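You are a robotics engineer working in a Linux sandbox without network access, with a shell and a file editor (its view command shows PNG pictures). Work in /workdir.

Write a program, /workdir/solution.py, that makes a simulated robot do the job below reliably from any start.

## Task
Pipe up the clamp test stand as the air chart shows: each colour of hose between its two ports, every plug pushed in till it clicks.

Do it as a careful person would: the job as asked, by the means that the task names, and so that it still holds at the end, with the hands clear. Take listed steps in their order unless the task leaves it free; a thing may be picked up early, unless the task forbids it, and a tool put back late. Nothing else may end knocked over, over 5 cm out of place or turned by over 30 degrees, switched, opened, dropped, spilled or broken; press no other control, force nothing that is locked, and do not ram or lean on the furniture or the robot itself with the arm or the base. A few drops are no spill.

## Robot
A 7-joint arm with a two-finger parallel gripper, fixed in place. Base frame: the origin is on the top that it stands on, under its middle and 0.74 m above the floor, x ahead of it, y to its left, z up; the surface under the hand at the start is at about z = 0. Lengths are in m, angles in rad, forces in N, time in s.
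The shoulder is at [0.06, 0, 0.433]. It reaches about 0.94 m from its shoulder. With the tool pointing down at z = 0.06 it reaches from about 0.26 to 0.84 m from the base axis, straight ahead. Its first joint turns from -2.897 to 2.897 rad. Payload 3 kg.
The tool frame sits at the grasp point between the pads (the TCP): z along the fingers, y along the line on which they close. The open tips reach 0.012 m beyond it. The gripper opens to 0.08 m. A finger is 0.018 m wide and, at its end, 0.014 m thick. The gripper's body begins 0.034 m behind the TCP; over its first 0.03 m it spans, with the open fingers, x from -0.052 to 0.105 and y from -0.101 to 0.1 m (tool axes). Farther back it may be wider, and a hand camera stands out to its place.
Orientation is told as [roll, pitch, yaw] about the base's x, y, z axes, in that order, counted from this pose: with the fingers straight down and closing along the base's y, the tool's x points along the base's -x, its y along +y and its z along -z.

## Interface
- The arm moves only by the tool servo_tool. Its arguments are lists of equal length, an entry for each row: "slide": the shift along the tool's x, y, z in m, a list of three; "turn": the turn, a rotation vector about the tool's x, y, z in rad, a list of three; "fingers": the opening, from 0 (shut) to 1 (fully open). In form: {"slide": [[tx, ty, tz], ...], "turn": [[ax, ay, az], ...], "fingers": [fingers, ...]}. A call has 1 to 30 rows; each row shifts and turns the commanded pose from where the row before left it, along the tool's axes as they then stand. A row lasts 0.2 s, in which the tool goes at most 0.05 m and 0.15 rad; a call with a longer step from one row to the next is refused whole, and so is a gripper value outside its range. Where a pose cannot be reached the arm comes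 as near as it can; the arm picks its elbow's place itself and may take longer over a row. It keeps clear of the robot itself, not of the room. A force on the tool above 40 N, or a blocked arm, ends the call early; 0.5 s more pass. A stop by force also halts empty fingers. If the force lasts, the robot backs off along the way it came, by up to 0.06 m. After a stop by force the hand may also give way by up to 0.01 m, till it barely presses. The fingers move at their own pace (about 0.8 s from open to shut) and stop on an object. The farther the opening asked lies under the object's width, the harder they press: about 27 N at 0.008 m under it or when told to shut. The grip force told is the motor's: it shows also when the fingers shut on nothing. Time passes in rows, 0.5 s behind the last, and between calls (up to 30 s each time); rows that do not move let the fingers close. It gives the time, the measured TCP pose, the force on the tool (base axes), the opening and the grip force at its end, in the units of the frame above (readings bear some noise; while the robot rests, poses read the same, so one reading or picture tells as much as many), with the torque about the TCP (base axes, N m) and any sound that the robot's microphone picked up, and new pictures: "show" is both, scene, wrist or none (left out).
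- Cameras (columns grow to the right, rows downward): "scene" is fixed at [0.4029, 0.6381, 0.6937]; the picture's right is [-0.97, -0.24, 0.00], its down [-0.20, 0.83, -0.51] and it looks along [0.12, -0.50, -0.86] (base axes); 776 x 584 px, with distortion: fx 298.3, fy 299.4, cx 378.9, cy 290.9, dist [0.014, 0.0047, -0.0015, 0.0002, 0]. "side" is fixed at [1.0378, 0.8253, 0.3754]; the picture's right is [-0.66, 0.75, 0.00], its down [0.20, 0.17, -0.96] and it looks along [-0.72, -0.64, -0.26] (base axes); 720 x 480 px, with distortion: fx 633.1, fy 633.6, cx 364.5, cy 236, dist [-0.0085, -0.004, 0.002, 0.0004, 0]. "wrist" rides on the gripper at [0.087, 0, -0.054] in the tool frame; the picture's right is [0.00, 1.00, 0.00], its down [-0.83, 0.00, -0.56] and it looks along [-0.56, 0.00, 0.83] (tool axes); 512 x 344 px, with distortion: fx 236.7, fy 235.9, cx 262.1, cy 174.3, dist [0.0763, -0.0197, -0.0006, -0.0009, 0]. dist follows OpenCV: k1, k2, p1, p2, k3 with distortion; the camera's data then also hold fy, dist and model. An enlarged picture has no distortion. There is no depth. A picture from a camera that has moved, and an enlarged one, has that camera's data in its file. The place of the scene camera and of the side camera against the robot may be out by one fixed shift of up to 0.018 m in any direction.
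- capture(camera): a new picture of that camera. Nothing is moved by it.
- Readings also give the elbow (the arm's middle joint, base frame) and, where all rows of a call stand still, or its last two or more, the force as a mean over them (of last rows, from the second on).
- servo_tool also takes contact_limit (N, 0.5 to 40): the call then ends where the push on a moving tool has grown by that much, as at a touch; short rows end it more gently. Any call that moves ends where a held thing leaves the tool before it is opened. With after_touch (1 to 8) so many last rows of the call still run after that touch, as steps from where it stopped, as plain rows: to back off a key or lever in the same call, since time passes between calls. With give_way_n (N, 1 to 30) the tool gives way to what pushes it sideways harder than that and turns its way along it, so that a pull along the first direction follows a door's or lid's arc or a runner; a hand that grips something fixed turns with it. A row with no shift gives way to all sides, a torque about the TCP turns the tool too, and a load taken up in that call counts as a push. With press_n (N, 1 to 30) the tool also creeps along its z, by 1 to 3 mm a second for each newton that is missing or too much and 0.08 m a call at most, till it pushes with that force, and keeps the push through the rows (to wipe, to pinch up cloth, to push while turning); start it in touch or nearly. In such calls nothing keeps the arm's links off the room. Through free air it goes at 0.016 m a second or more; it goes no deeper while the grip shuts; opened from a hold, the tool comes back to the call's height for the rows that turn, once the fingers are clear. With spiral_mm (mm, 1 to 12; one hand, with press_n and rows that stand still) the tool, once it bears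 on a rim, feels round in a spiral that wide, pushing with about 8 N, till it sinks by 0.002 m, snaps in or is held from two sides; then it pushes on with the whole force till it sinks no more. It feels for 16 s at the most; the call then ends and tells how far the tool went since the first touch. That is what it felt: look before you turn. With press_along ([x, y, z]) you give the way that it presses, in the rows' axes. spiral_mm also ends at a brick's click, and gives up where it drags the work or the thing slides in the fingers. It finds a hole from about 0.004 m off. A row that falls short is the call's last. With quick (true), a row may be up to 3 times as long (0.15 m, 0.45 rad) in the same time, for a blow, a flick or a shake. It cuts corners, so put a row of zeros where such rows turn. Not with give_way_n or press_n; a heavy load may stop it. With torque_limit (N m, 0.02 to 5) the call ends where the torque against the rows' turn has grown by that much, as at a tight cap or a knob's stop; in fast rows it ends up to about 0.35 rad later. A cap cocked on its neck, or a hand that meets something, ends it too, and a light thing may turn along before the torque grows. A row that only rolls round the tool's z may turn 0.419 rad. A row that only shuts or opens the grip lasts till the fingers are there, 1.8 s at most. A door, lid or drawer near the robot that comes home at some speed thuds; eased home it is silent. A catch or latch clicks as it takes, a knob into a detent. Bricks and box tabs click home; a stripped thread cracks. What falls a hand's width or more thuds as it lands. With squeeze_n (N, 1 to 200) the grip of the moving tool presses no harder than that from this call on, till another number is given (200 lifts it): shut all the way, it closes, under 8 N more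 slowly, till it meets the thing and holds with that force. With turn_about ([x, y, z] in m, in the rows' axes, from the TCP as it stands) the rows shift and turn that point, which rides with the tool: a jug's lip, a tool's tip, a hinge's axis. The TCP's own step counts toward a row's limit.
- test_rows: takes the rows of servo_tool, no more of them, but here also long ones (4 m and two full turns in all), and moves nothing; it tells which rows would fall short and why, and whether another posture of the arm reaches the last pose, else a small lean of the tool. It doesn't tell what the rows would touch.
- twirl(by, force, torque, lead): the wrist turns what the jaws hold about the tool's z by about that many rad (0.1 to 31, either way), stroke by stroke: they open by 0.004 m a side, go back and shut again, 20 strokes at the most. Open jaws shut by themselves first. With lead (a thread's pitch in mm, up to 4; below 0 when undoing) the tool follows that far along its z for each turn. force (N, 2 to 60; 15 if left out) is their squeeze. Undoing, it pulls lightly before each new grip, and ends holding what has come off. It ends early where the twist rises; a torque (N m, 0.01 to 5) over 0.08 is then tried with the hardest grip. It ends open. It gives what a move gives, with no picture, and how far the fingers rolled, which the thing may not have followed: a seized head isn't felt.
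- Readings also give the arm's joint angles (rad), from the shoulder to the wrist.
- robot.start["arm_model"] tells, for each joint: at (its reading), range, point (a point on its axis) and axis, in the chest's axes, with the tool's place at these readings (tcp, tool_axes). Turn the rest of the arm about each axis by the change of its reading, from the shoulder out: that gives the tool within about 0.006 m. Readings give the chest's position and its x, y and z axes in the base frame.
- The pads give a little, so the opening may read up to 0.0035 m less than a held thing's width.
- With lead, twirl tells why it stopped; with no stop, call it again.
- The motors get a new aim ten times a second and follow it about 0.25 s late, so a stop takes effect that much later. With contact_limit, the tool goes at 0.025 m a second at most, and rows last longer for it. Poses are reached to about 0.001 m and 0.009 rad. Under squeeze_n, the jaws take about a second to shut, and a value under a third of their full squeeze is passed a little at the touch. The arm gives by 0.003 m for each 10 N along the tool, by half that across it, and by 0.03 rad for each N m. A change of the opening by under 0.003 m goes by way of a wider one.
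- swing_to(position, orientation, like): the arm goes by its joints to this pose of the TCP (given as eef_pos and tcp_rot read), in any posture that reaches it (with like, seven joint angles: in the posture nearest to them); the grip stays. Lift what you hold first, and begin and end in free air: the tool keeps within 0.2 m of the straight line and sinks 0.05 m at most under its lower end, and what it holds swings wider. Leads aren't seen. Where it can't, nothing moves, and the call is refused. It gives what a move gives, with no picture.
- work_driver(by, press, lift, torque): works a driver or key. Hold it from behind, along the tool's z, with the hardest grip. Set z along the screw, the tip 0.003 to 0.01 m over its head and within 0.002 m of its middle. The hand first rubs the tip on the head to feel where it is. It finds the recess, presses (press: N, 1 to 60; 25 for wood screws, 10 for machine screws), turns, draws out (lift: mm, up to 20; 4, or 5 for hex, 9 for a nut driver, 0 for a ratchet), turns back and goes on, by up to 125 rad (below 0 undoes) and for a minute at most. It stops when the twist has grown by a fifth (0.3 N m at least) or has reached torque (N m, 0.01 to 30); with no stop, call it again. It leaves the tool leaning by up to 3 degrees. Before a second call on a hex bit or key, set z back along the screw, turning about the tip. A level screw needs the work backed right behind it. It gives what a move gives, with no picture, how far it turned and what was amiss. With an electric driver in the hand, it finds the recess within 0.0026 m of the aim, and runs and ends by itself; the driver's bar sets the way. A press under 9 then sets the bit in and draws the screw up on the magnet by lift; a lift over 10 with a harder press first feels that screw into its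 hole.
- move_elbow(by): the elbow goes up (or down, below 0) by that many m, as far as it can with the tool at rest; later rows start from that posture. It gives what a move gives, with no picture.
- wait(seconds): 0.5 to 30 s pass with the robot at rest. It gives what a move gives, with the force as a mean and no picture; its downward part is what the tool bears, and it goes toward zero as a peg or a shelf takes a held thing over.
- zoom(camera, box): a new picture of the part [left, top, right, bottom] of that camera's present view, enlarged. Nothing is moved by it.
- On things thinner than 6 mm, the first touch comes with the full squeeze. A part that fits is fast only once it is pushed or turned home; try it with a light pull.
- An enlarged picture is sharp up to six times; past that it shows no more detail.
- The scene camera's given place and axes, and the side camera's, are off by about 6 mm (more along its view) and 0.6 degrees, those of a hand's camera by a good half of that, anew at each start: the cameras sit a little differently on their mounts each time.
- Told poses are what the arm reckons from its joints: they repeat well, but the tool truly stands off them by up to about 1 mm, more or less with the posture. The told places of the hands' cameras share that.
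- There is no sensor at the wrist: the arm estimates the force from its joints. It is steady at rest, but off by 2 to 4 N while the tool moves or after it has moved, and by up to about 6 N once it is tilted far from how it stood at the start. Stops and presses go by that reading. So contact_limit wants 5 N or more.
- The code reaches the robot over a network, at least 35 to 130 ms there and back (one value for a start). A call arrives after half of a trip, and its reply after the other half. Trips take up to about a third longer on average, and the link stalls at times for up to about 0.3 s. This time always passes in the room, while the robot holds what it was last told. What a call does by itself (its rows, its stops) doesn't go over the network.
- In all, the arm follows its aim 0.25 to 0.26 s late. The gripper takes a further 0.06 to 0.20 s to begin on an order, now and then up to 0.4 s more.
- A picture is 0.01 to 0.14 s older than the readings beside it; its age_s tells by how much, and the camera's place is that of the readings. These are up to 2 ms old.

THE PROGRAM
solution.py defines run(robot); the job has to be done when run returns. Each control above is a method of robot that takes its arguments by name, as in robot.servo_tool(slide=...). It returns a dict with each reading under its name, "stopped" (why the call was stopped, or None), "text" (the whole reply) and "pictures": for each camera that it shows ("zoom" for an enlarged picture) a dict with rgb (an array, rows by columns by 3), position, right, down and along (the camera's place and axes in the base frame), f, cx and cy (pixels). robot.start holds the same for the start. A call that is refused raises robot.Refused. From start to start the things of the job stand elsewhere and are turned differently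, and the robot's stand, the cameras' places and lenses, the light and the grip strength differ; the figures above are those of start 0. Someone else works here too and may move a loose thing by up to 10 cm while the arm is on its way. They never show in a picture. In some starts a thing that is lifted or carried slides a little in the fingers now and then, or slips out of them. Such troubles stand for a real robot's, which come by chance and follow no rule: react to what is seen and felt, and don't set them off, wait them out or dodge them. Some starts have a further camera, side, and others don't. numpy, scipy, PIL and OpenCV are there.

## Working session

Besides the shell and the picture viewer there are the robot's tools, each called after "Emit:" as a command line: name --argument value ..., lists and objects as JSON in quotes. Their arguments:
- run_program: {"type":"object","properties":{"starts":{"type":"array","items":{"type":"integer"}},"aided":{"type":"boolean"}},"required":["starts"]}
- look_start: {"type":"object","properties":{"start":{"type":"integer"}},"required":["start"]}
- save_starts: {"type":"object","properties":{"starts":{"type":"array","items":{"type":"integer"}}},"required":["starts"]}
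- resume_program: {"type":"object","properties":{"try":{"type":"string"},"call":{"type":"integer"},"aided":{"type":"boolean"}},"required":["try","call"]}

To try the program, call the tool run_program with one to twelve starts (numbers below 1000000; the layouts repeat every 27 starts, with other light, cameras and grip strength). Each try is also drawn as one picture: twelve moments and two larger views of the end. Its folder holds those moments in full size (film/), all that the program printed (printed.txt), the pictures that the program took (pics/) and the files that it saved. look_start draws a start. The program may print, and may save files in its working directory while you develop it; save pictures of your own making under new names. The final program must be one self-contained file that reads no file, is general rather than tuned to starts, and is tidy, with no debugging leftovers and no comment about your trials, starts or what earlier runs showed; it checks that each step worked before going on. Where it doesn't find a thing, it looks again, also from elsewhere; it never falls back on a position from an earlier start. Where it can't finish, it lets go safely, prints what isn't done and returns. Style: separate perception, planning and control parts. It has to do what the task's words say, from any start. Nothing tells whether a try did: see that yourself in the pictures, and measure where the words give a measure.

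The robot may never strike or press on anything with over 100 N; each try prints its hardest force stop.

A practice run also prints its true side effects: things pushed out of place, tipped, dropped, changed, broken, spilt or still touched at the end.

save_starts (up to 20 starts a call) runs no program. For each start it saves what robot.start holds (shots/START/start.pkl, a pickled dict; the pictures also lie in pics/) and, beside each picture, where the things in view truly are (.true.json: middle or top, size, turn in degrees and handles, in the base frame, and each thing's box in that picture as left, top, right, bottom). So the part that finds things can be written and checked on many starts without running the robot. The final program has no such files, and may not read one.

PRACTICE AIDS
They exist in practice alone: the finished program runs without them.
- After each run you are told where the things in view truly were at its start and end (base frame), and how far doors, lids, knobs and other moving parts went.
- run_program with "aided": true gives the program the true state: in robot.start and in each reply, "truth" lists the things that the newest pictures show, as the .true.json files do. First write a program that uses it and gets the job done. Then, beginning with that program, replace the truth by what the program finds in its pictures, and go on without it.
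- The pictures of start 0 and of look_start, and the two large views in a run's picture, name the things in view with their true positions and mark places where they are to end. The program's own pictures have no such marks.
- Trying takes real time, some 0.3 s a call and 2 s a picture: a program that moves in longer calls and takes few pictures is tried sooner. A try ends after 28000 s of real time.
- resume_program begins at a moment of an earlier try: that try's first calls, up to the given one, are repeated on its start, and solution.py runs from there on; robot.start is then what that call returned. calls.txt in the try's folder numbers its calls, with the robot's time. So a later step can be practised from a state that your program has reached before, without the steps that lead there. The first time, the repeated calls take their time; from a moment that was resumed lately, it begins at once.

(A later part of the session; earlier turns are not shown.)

View /workdir/v/a.jpg

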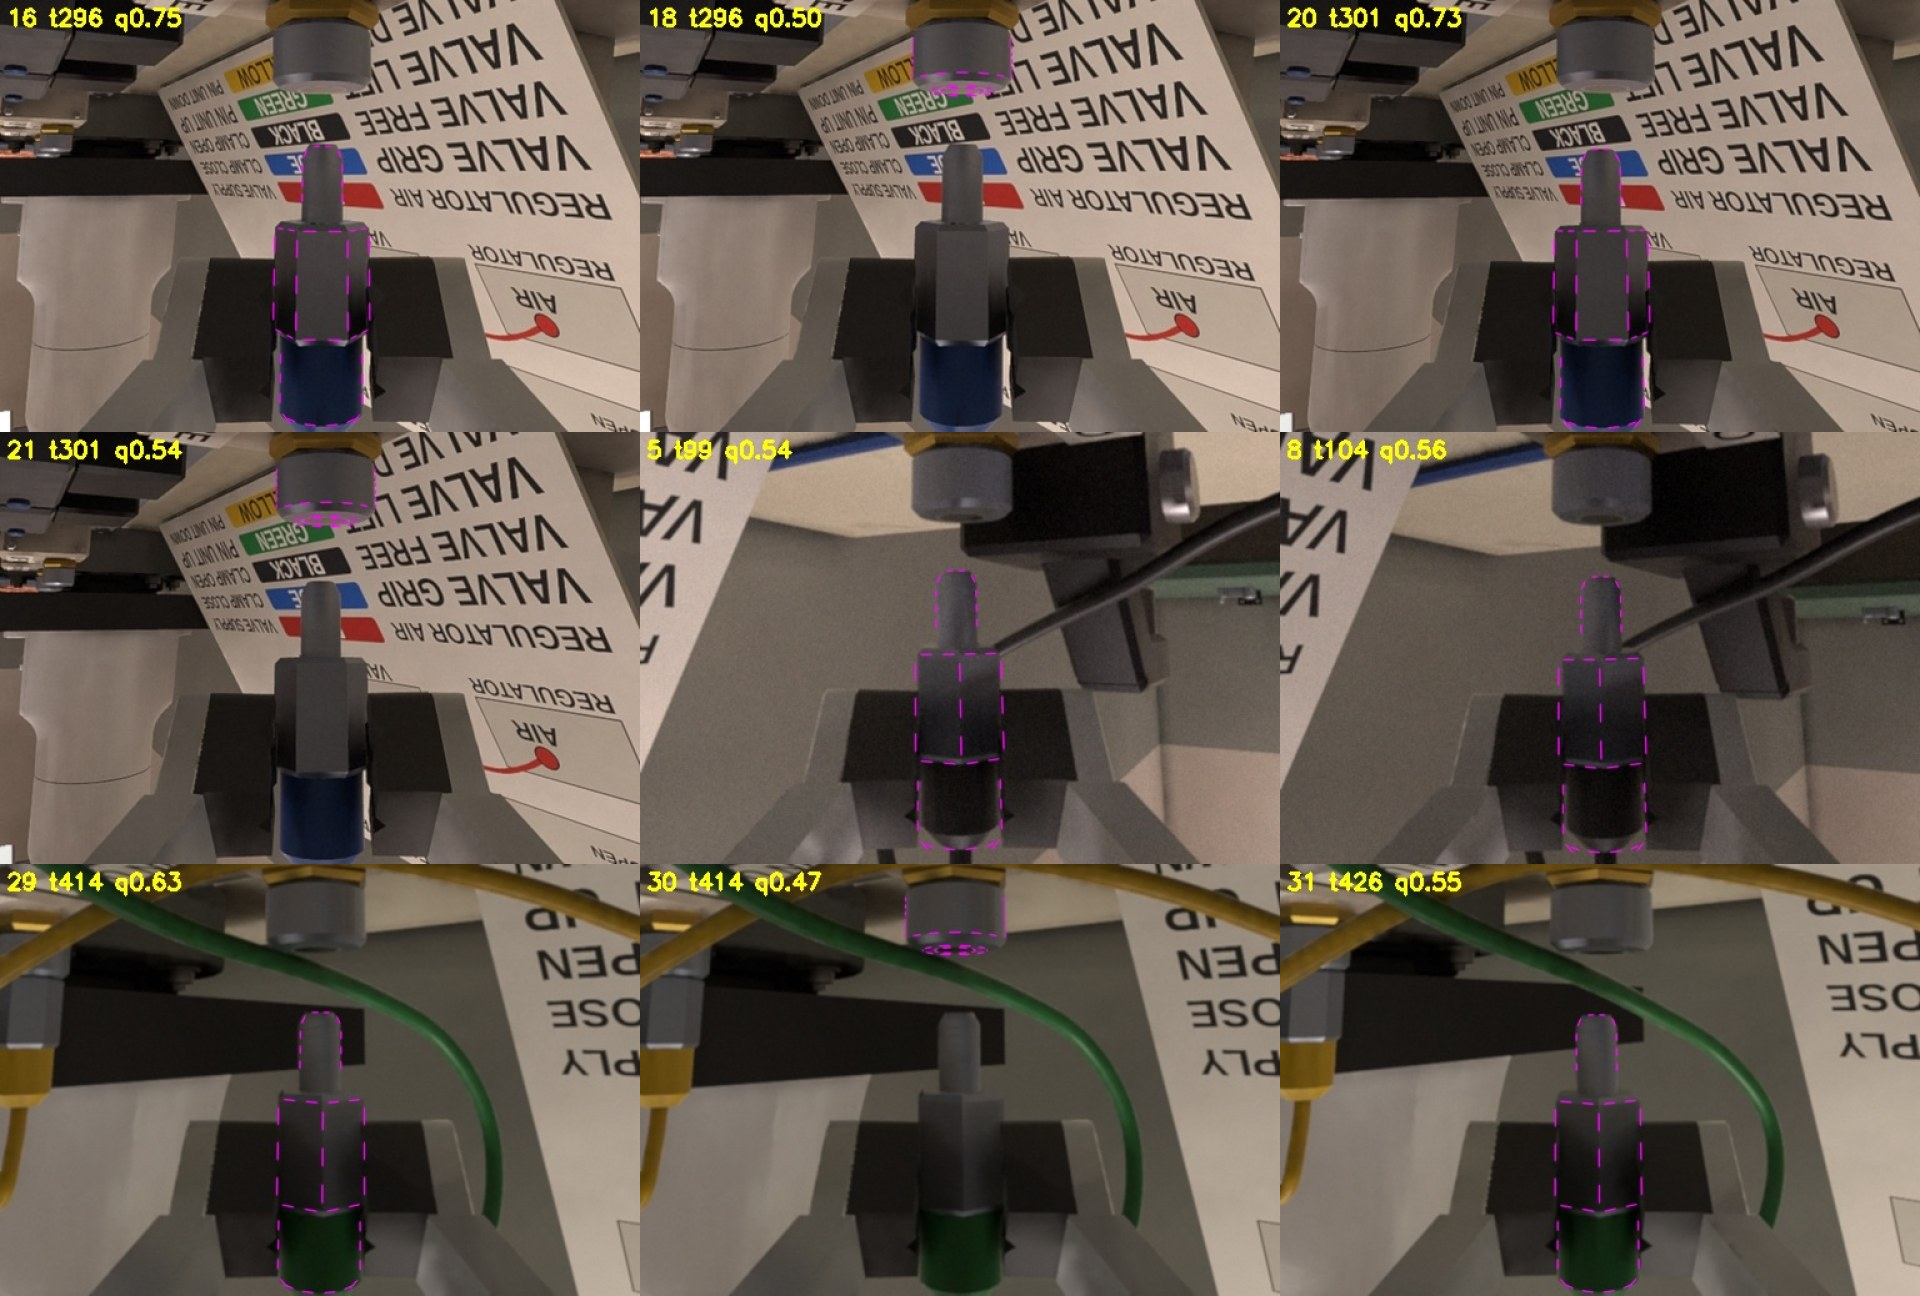

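```bash
cd /workdir && wc -l src/*.py && cat build.sh && cat src/00_head.py && cat src/30_arm.py
```

```text
  169 src/00_head.py
  134 src/10_pictures.py
  177 src/12_fit.py
  263 src/14_scene.py
  169 src/20_reach.py
  432 src/22_plan.py
  124 src/30_arm.py
  289 src/32_job.py
 1757 total
#!/bin/bash
cd /workdir; cat src/[0-8]*.py > sol.py; cp sol.py solution.py
for f in "$@"; do cat $f >> solution.py; done
"""Pipe up the clamp test stand as its air chart shows.

The plugs lie flat and the ports face up.  So a plug is taken with the hand
leaning 45 degrees over its hose and put in with the hand leaning 45 degrees
the other way; in both poses the hand camera sees the plug from the side.

Parts: known shapes, perception, planning, control.  Units are m, N and, for
the hand's heading and lean, degrees.
"""
import itertools
from contextlib import suppress
from dataclasses import dataclass, replace
from functools import lru_cache

import cv2
import numpy as np
from scipy import ndimage
from scipy.optimize import least_squares, linear_sum_assignment
from scipy.sparse.csgraph import connected_components, dijkstra, minimum_spanning_tree
from scipy.spatial import cKDTree
from scipy.spatial.transform import Rotation

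# =============================================================================
# Known shapes.  The stand's frame lies on the bench under the middle valve
# port, x along the row of valve ports and y toward the bench's front edge.
# =============================================================================

UP = np.array([0.0, 0.0, 1.0])
COLOURS = ("red", "blue", "black", "green", "yellow")

PORTS = {
    "valve SUPPLY": (0.084, 0.0, 0.0585),
    "valve GRIP": (0.042, 0.0, 0.0585),
    "valve FREE": (0.0, 0.0, 0.0585),
    "valve LIFT": (-0.042, 0.0, 0.0585),
    "valve DROP": (-0.084, 0.0, 0.0585),
    "regulator AIR": (0.212, 0.006, 0.0585),
    "clamp CLOSE": (0.143, -0.086, 0.0705),
    "clamp OPEN": (0.232, -0.086, 0.0705),
    "pin unit UP": (-0.153, -0.061, 0.0705),
    "pin unit DOWN": (-0.242, -0.061, 0.0705),
}
PORT_TOPS = np.array(list(PORTS.values()))
PORT_RADIUS = 0.009
# A hose at one of these ports is in the hand's way at the others.
CROWDS = {"clamp CLOSE": {"clamp OPEN"}, "regulator AIR": {"clamp OPEN", "clamp CLOSE"},
          "pin unit UP": {"pin unit DOWN"}}

# Boxes are (x from, x to, y from, y to, z from, z to).
PLATE = (-0.328, 0.328, -0.116, 0.047, 0.0, 0.010)
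FITTINGS = (
    (-0.108, 0.108, -0.018, 0.034, 0.0, 0.042),     # valve block
    (-0.096, 0.054, -0.086, -0.018, 0.0, 0.050),    # solenoids
    (0.192, 0.276, -0.006, 0.038, 0.0, 0.042),      # regulator
    (0.244, 0.276, 0.0, 0.032, 0.0, 0.066),         # its knob
    (0.126, 0.249, -0.099, -0.053, 0.0, 0.054),     # clamp cylinder
    (0.249, 0.290, -0.096, -0.056, 0.0, 0.078),     # clamp head
    (0.270, 0.330, -0.085, -0.067, 0.07, 0.110),    # clamp lever
    (-0.259, -0.136, -0.073, -0.029, 0.0, 0.054),   # pin unit
    (-0.320, -0.259, -0.063, -0.037, 0.0, 0.045),   # its pin
    (0.276, 0.345, -0.005, 0.024, 0.0, 0.032),      # supply line
    (0.328, 0.360, -0.400, 0.005, 0.0, 0.024),
)
UNDER_LEVER = (0.285, 0.42, -0.20, -0.06, 0.0, 0.20)     # a hose seen here may have slipped under it
ROUND_LEVER = ((0.40, 0.03, 0.18), (0.38, -0.05, 0.28), (0.24, -0.02, 0.34))
BENCH_FRONT = 0.28                  # the bench's edge, in the stand's frame
CHART_FRONT = -0.12                 # the chart's foot stays behind the plate
ELBOW_LIMIT = -0.26                 # farther back, the elbow nears the wall and its lamp
STAND_BULK = (-0.26, 0.33, -0.20, 0.02, 0.0, 0.09)      # all that the wrist has to stay over

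# The robot's own mounting, in the base frame.
ROBOT_MOUNT = (
    (-0.24, 0.150, -0.18, 0.236, 0.0, 0.101),       # platform
    (-0.14, 0.135, -0.10, 0.150, 0.0, 0.30),        # foot
    (-0.23, -0.13, 0.09, 0.190, 0.1, 1.0),          # camera pole
)

# A plug, measured from its middle toward its nose.
PLUG_HALF = 0.0225
PLUG_REST = 0.007                   # height of its axis when it lies flat
SHOULDER = 0.0095                   # the face that seats on the port
COLLAR_AT = -0.015
HEX_RADIUS = 0.00804
HEX_SPAN = (-0.00745, 0.0087)
HOSE_LENGTH = 0.40
HOSE_RADIUS = 0.002

# The hand, in the tool's frame.  Its blocks run between two rectangles (x from, to, y from, to, z).
HAND_CAMERA = np.array([0.087, 0.0, -0.054])
FULL_OPENING = 0.08
ELBOW_RADIUS, WRIST_RADIUS = 0.09, 0.05
WRIST_SPAN = np.array([-0.01, 0.03, 0.07])      # along the sixth joint's axis
HAND_BLOCKS = (
    ((-0.018, 0.018, -0.101, 0.101, -0.034), (-0.028, 0.028, -0.101, 0.101, -0.107)),   # body
    ((-0.052, -0.030, -0.016, 0.016, -0.045), (-0.052, -0.030, -0.016, 0.016, -0.081)),  # cable box
    ((0.094, 0.096, -0.012, 0.012, -0.049), (0.074, 0.108, -0.012, 0.012, -0.066)),     # camera
    ((0.074, 0.108, -0.012, 0.012, -0.066), (0.020, 0.070, -0.012, 0.012, -0.100)),     # its stalk
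    ((-0.044, 0.044, -0.044, 0.044, -0.107), (-0.044, 0.044, -0.044, 0.044, -0.160)),   # wrist
)


def unit(v):
    return v / np.linalg.norm(v, axis=-1, keepdims=True)


def rotation(vector):
    return Rotation.from_rotvec(vector).as_matrix()


def heading_vector(degrees):
    a = np.radians(degrees)
    return np.stack([np.cos(a), np.sin(a), np.zeros_like(a)], -1)


def heading_of(v):
    return np.degrees(np.arctan2(v[..., 1], v[..., 0]))


def box_distance(points, boxes):
    """Distance of points from the nearest of some boxes."""
    x, y, z = np.moveaxis(np.asarray(points), -1, 0).copy()
    return np.sqrt(np.min([(x - x.clip(x0, x1)) ** 2 + (y - y.clip(y0, y1)) ** 2 + (z - z.clip(z0, z1)) ** 2
                           for x0, x1, y0, y1, z0, z1 in boxes], axis=0))


@dataclass
class Frame:
    """A place and three axes (the columns of `axes`)."""
    origin: np.ndarray
    axes: np.ndarray

    def to_base(self, points):
        return np.asarray(points) @ self.axes.T + self.origin

    def to_local(self, points):
        return (np.asarray(points) - self.origin) @ self.axes

    def shifted(self, by):
        return Frame(self.origin + by, self.axes)


@dataclass
class Part:
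    """A plug or a port: its middle, its axis and a mark of its roll."""
    centre: np.ndarray
    axis: np.ndarray
    flat: np.ndarray

    def moved(self, step):
        turn = rotation(step[3:])
        return Part(self.centre + step[:3], turn @ self.axis, turn @ self.flat)

    def within(self, frame):
        return Part(frame.to_local(self.centre), self.axis @ frame.axes, self.flat @ frame.axes)

    def carried_by(self, frame):
        return Part(frame.to_base(self.centre), frame.axes @ self.axis, frame.axes @ self.flat)

    def point(self, along):
        return self.centre + np.multiply.outer(along, self.axis)


def post_distance(points, tops):
    """Distance of points from the nearest of some posts as thick as a port."""
    offset = np.asarray(points)[..., None, :] - tops
    sideways = np.hypot(offset[..., 0], offset[..., 1]) - PORT_RADIUS
    return np.hypot(np.maximum(sideways, 0), np.maximum(offset[..., 2], 0)).min(-1)


# =============================================================================
# Control
# =============================================================================

class Setback(Exception):
    """A step did not work; the job goes on from a new look at the bench."""


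class Arm:
    """Moves the hand and takes pictures with its camera."""

    def __init__(self, robot):
        self.robot = robot
        self.reading = robot.start
        self.kinematics = Kinematics(robot.start)
        self.lens = Picture(robot.start["pictures"]["wrist"])
        self.aim = self.measured()
        self.camera_axes = self.aim.axes.T @ self.lens.told.axes
        self.opening = FULL_OPENING
        self.mount = np.zeros(6)
        self.holding = None         # the least width of what is held
        self.clicked = False

    def measured(self):
        turn = Rotation.from_euler("xyz", self.reading["tcp_rot"]).as_matrix()
        return Frame(np.array(self.reading["eef_pos"], float), turn @ TOOL_DOWN)

    @property
    def angles(self):
        return np.array(self.reading["joint angles"])

    @property
    def pose(self):
        return self.kinematics.pose_of(self.aim, self.angles)

    @property
    def force(self):
        return np.array(self.reading["ft_force"])

    def _move(self, control, goal, **arguments):
        """Run a control that takes the tool to a goal; True if it got there."""
        try:
            self.reading = control(**arguments)
        except self.robot.Refused:
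            return False
        heard = [line for line in self.reading["text"].splitlines() if "heard" in line]
        self.clicked |= any(sound in line for line in heard for sound in ("snap", "click"))
        here = self.measured()
        arrived = (not self.reading["stopped"] and np.linalg.norm(here.origin - goal.origin) < 0.012
                   and np.linalg.norm(here.axes - goal.axes) < 0.1)
        self.aim = goal if arrived else here
        if self.holding and self.reading["grip_width"] < self.holding:
            self.holding = None
            raise Setback("it slipped out of the fingers")
        return arrived

    def glide(self, goal, speed=0.1, rest=0, **options):
        """Take the tool straight to a frame; False if something stopped it."""
        shift = goal.origin - self.aim.origin
        turn = Rotation.from_matrix(self.aim.axes.T @ goal.axes).as_rotvec()
        count = int(min(max(np.linalg.norm(shift) / speed / 0.2, np.linalg.norm(turn) / 0.12) + 1, 30 - rest))
        slides = [shift / count @ self.aim.axes @ rotation(turn * k / count) for k in range(count)]
        still = [[0.0, 0.0, 0.0]] * rest
        return self._move(self.robot.servo_tool, goal, slide=[slide.tolist() for slide in slides] + still,
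                          turn=[(turn / count).tolist()] * count + still,
                          fingers=[self.opening / FULL_OPENING] * (count + rest), **options)

    def shift(self, by, **options):
        return self.glide(self.aim.shifted(by), **options)

    def stay(self, rows=1):
        self.glide(self.aim, rest=rows - 1)

    def set_opening(self, width):
        self.opening, self.holding = width, None
        self.stay(2)

    def _swing(self, angles, splits=4):
        """Go to a posture; with a hose in the hand, the robot may take only short swings."""
        places, axes = self.kinematics.forward(angles[None])[:2]
        turn = Rotation.from_matrix(axes[0] @ TOOL_DOWN)
        before = self.reading
        arrived = self._move(self.robot.swing_to, Frame(places[0], turn.as_matrix() @ TOOL_DOWN),
                             position=places[0].tolist(), orientation=turn.as_euler("xyz").tolist(),
                             like=angles.tolist())
        if self.reading is before:
            return splits > 0 and all(self._swing(part, splits - 1) for part in ((self.angles + angles) / 2, angles))
        if self.reading["stopped"]:
            raise Setback("the arm was stopped on its way")
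        return arrived

    def travel(self, pose, above=0.0, via=()):
        """Go to a pose, or that far above it, in its best posture and by way of other poses."""
        (last,), (margin,) = self.kinematics.solve([pose], above)
        goal = pose.shifted(UP * above)
        if margin < 0:
            raise Setback("a pose is out of reach")
        for angles in self.kinematics.route(self.angles, last, [self.pose, *via, goal]):
            self._swing(angles)
        if not self._swing(last):
            raise Setback("the arm found no way")

    def _zoom(self, box):
        reply = self.robot.zoom(camera="wrist", box=[int(edge) for edge in box])
        return Picture(reply["pictures"]["zoom"], self.mount)

    def wide_pictures(self, eye, heading, lean):
        """All that the camera sees past the fingers from there, in six enlarged tiles."""
        self.travel(pose_with_eye(eye, heading, lean))
        self.stay()
        return [self._zoom((x, y, x + 182, y + 123)) for x in (0, 165, 330) for y in (0, 118)]

    def close_picture(self, points, border):
        """An enlarged picture of these points with a border (m) round them."""
        self.lens.told = Frame(self.aim.to_base(HAND_CAMERA), self.aim.axes @ self.camera_axes)
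        self.lens.remount(self.mount)
        pixels = self.lens.project(points)
        size = np.array(self.lens.rgb.shape[1::-1])
        span = np.ptp(pixels, axis=0) + 2 * border * self.lens.scale(np.mean(points, 0))
        span = size * np.clip((span / size).max(), 1 / 6, 0.9)
        corner = np.clip((pixels.min(0) + pixels.max(0) - span) / 2, 0, size - span)
        return self._zoom((*corner, *(corner + span)))
```

```bash
cd /workdir && cat src/32_job.py
```

```text
# Places for the camera: (eye, heading, lean), about the searched spot or in the stand's frame.
SEARCH_VIEWS = (((-0.12, 0.0, 0.42), 180, 20), ((0.0, 0.04, 0.42), 270, 32), ((0.16, -0.02, 0.42), 360, 24))
VALVE_VIEWS = (((-0.04, 0.02, 0.22), 180, 15), ((0.06, 0.02, 0.22), 360, 15))
CHART_VIEWS = (((0.0, 0.10, 0.36), 270, 78), ((0.10, 0.06, 0.34), 265, 75), ((-0.08, 0.06, 0.34), 275, 75))
BENCH_VIEWS = (((-0.07, 0.03, 0.52), 270, 22), ((0.11, 0.03, 0.52), 270, 22), ((0.0, 0.21, 0.52), 270, 40))
VIEW_SHIFTS = ((0.0, 0.0, 0.0), (0.05, 0.03, -0.03), (0.02, 0.06, 0.04))

# How firmly a fit keeps to what is known: shifts along, and turns about, the camera's axes.
LYING = (50, 50, 400, 20, 3, 3)
LOOSELY_HELD = (100, 100, 100, 8, 8, 8)
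STILL_HELD = (300, 300, 6000, 200, 8, 30)
FIXED = (300, 600, 2500, 1e4, 1e4, 1e4)

MOST_STEPS = 40


def needed(choice, what):
    if choice is None:
        raise Setback(f"there is no {what}")
    return choice


class Job:
    """Runs the whole job, one grasp at a time, with a new look before each."""

    def __init__(self, robot):
        self.arm = Arm(robot)
        self.stand = self.cast = self.piping = self.finder = self.planner = None
        self.latched = set()        # ports whose plug has clicked in
        self.tried = []             # grasps that brought no plug home since the last one did
        self.held = None            # the plug in the hand, in the tool's frame

    # ---- looking ------------------------------------------------------------

    def find_stand(self):
        arm = self.arm
        for side in (15, 30, 5, 45):
            spot = 0.47 * heading_vector(float(side))
            pictures = [picture for eye, heading, lean in SEARCH_VIEWS
                        for picture in arm.wide_pictures(spot + eye, heading, lean)]
            found = locate_stand(pictures)
            if found:
                break
        else:
            raise Setback("the test stand was not found")
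        self.stand, arm.mount = found
        arm.kinematics.stand = self.stand
        self.cast = colour_cast(pictures, self.stand)
        for eye, heading, lean in VALVE_VIEWS:
            pose = pose_with_eye(self.stand.to_base(eye), heading, lean)
            arm.travel(pose, via=[arm.pose.at_height(CARRY_HEIGHT), pose.at_height(CARRY_HEIGHT)])
            arm.stay()
            pictures.append(arm.close_picture(self.stand.to_base(PORT_TOPS[:5]), 0.02))
        self.stand, arm.mount = locate_stand(pictures) or found
        arm.shift(UP * 0.1)

    def view(self, eye, heading, lean):
        return View(self.arm.wide_pictures(self.stand.to_base(eye), heading, lean), self.cast)

    def find_piping(self):
        for place in CHART_VIEWS:
            self.piping = read_chart(self.view(*place))
            if self.piping:
                self.finder = HoseFinder(self.stand, self.piping)
                return
        raise Setback("the air chart could not be read")

    def survey(self, shift):
        views = [self.view(np.add(eye, shift), *turn) for eye, *turn in BENCH_VIEWS]
        self.latched -= self.finder.open_ports(views)
        self.planner = Planner(self.arm.kinematics, self.stand, self.piping, self.finder.find(views, self.latched))

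    def plug_fitter(self, plug, border):
        return EdgeFitter(self.arm.close_picture(plug.point(np.array([-PLUG_HALF, PLUG_HALF])), border), plug_edges)

    def examine_lying(self, plug, colour):
        """The exact pose of a plug under the hand."""
        fitter = self.plug_fitter(plug, 0.012)
        plug, quality = fitter.fit(variants(plug, range(-15, 16, 3), (0,), (0, 30)), 0.009, LYING)
        if quality < 0.45 or collar_colour(fitter.picture, plug, self.cast) != colour:
            raise Setback("the plug is not where it was seen")
        return plug

    def examine_held(self, fitter, trust):
        """Measure how the plug sits in the fingers; it counts as moved if that fits better by `trust`."""
        plug = self.held.carried_by(self.arm.aim)
        kept, kept_quality = fitter.fit([plug], 0.001, STILL_HELD)
        moved, quality = fitter.fit(variants(plug, (0,), range(-24, 25, 8), (0, 15, 30, 45)), 0.008, LOOSELY_HELD)
        if max(quality, kept_quality) < 0.48:
            raise Setback("the plug is not properly in the fingers")
        self.held = (moved if quality > kept_quality + trust else kept).within(self.arm.aim)

    # ---- taking and laying --------------------------------------------------

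    def approach(self, pose):
        self.arm.travel(pose, LOOK_HEIGHT, [pose.at_height(max(CARRY_HEIGHT, pose.tip[2] + 0.1))])

    def take_plug(self, grasp):
        arm = self.arm
        arm.set_opening(0.05)
        self.approach(grasp.pose)
        arm.stay()
        plug = self.examine_lying(grasp.plug, grasp.colour)
        exact = cheapest([other for other in self.planner.plug_grasps(grasp.colour, plug)
                          if abs(other.pose.heading - grasp.pose.heading) < 45])
        if exact is None:
            raise Setback("there is no room to take the plug")
        arm.opening = PICK_OPENING
        arm.glide(exact.pose.frame.shifted(UP * 0.02), speed=0.04, rest=1)
        arm.glide(exact.pose.frame, speed=0.01, contact_limit=10)
        if arm.aim.origin[2] > exact.pose.tip[2] + 0.004:
            raise Setback("something is in the way of the fingers")
        arm.set_opening(0.0)
        if not 0.0115 < arm.reading["grip_width"] < 0.0175:
            raise Setback("the fingers did not close on one plug")
        arm.holding = 0.008
        seen = plug.within(arm.aim)
        self.held = Part(seen.centre * (1, 0, 1), unit(seen.axis * (1, 0, 1)), unit(np.cross((0, 1, 0), seen.axis)))
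        arm.shift(UP * 0.07, speed=0.06, rest=1)
        self.examine_held(self.plug_fitter(self.held.carried_by(arm.aim), 0.006), trust=-0.03)

    def take_hose(self, grasp):
        arm = self.arm
        arm.set_opening(grasp.opening)
        self.approach(grasp.pose)
        arm.glide(grasp.pose.frame, speed=0.012, contact_limit=8)
        arm.set_opening(0.0)
        if arm.reading["grip_width"] < 0.001:
            raise Setback("the fingers missed the hose")
        arm.holding = 0.0008

    def find_landing(self, colour, anchor, farthest, near):
        landings = self.planner.landings(colour, anchor, farthest, near, self.planner.hoses[colour].ports)
        return needed(cheapest(landings), "place to lay the plug")

    def draw_out(self, grasp):
        """Bring the end of a pinched hose to the open bench, gently, as it may be caught."""
        begun = self.planner.hoses[grasp.colour].ports
        landing = self.find_landing(grasp.colour, grasp.hold.root, 0.31 if begun else 0.39,
                                    self.stand.origin if begun else grasp.pose.tip)
        for pose in self.planner.way_to_draw_out(grasp, landing):
            self.arm.glide(pose.frame, contact_limit=11)
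            if np.linalg.norm(self.arm.force) > 12:
                raise Setback("the hose is caught")

    def lay_out(self, grasp, plug, over):
        """Lift the hose by the held plug, slowly lest it swing, and lay its other plug on the open bench."""
        arm, planner = self.arm, self.planner
        far_end = planner.far_end(grasp.colour, grasp.pose.tip)
        lifted = planner.aloft(0.2 * arm.pose.tip + 0.8 * far_end, over.heading, 0.34)
        arm.travel(lifted, via=[arm.pose.at_height(max(arm.pose.tip[2], 0.16))])
        for share in (0.0, 0.5, 1.0):
            arm.glide(lifted.toward(over, share).at_height(HANG_DROP + 0.05).frame, speed=0.05)
        arm.glide(over.frame.shifted(UP * 0.015), speed=0.03)
        arm.shift(UP * -0.02, speed=0.005)
        arm.shift(-0.08 * plug.axis - 0.05 * UP, speed=0.04)

    def straighten(self, slack, taut):
        self.arm.travel(slack, via=[self.arm.pose.at_height(0.2)])
        self.arm.glide(taut.frame, rest=4, contact_limit=7)
        self.arm.glide(slack.frame, speed=0.05)

    def set_down(self, grasp):
        """Lay the held plug back on the open bench."""
        arm, planner = self.arm, self.planner
        root = planner.far_end(grasp.colour, grasp.pose.tip)
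        pose = self.find_landing(grasp.colour, root, TETHER, self.stand.origin).pose
        between = arm.pose.toward(pose, 0.5)
        arm.travel(pose, LOOK_HEIGHT, [arm.pose.at_height(0.18), planner.aloft(between.tip, between.heading, 0.2),
                                       pose.at_height(0.16)])
        arm.glide(pose.frame.shifted(UP * 0.004), contact_limit=8)

    def let_go(self):
        """Open the fingers, draw them out backward and raise the hand."""
        arm = self.arm
        self.held = None
        arm.set_opening(min(max(RELEASE_OPENING, arm.reading["grip_width"] + 0.007), FULL_OPENING))
        if arm.pose.lean < -10:
            arm.shift(-0.03 * arm.aim.axes[:, 2], speed=0.04)
            arm.shift(-0.05 * arm.aim.axes[:, 2])
        arm.shift(UP * max(0.3 - arm.aim.origin[2], 0))

    # ---- plugging in --------------------------------------------------------

    def sight(self, port, heading):
        """From a picture of both plug and port, the pose that seats the one in the other."""
        arm = self.arm
        arm.stay()
        top = Part(self.planner.port(port), UP, heading_vector(heading))
        picture = arm.close_picture(np.array([top.point(-0.012), arm.aim.to_base(self.held.point(-PLUG_HALF))]), 0.003)
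        self.examine_held(EdgeFitter(picture, plug_edges), trust=0.1)
        seen, quality = EdgeFitter(picture, port_edges).fit([top], 0.003, FIXED)
        return seat_pose(self.held, (seen if quality > 0.35 else top).centre, heading)

    def enter(self, seat):
        """Lower the plug's stem into the hole; False if it meets the rim."""
        arm = self.arm
        arm.glide(seat.shifted(UP * 0.016), speed=0.02, rest=1)
        arm.glide(seat.shifted(UP * 0.007), speed=0.008, contact_limit=9)
        return arm.measured().origin[2] < seat.origin[2] + 0.0095

    def push_home(self, seat):
        """Push harder step by step, till the plug has clicked and bears on its shoulder."""
        arm = self.arm
        for extra in (0.002, 0.004, 0.006, 0.008, 0.010):
            arm.glide(seat.shifted(UP * -extra), speed=0.008)
            if arm.force[2] > (11 if arm.clicked else 22):
                break
        arm.glide(arm.measured(), speed=0.01)

    def plug_in(self, grasp):
        """Put the held plug into the next port of its hose."""
        arm, planner, colour = self.arm, self.planner, grasp.colour
        port = planner.ports_to_fill(colour)[0]
        if planner.hoses[colour].ports:
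            pose = needed(planner.second_seat(colour, self.held, port, arm.pose), f"way to {port}")
            poses = planner.straightening(colour, self.held, arm.pose)
            if poses:
                self.straighten(*poses)
            way = planner.way_to_port(colour, arm.pose, pose)
        else:
            pose, plug, over = needed(planner.first_seat(colour, self.held, port), f"way to {port}")
            self.lay_out(grasp, plug, over)
            way = [planner.aloft(plug.point(-0.11), heading, 0.3) for heading in (over.heading, pose.heading)]
        arm.travel(pose, SIGHT_HEIGHT, way + [pose.at_height(0.2)])
        arm.clicked = False
        # The picture tells least about the distance from the camera, so that is what is varied.
        for nearer in (0.0, 0.0017, -0.0017, 0.0033, -0.0033):
            seat = self.sight(port, pose.heading).shifted(nearer * heading_vector(pose.heading))
            if not planner.seat_is_clear(colour, seat, port, arm.angles):
                raise Setback("the plug has turned too far in the fingers")
            if self.enter(seat.frame):
                self.push_home(seat.frame)
            if arm.clicked:
                self.latched.add(port)
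                self.tried.clear()
                return
            arm.glide(seat.frame.shifted(UP * SIGHT_HEIGHT), speed=0.02)
        raise Setback(f"the plug did not go into {port}")

    # ---- the whole job ------------------------------------------------------

    def choose(self):
        """Look the bench over, from other places too if need be; None when all is done."""
        for shift in VIEW_SHIFTS:
            self.arm.set_opening(FULL_OPENING)
            self.survey(shift)
            if len(self.latched) == len(PORTS):
                return None
            grasp = self.planner.next_grasp(self.tried)
            if grasp:
                return grasp
        raise Setback("no hose that is still to do can be taken")

    def handle(self, grasp):
        self.tried.append(grasp)
        try:
            if grasp.plug:
                self.take_plug(grasp)
                self.plug_in(grasp)
            else:
                self.take_hose(grasp)
                self.draw_out(grasp)
        except Setback as setback:
            print(f"With the {grasp.colour} hose: {setback}.")
            if grasp.plug and self.arm.holding:
                with suppress(Setback):
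                    self.set_down(grasp)
        finally:
            self.let_go()

    def work(self):
        self.find_stand()
        self.find_piping()
        for _ in range(MOST_STEPS):
            grasp = self.choose()
            if grasp is None:
                return
            self.handle(grasp)


def run(robot):
    job = Job(robot)
    try:
        job.work()
    except Setback as setback:
        print(f"Stopped: {setback}.")
    missing = [port for port in PORTS if port not in job.latched]
    print(f"Not done: no plug in {', '.join(missing)}." if missing else "All ten plugs have clicked in.")
```

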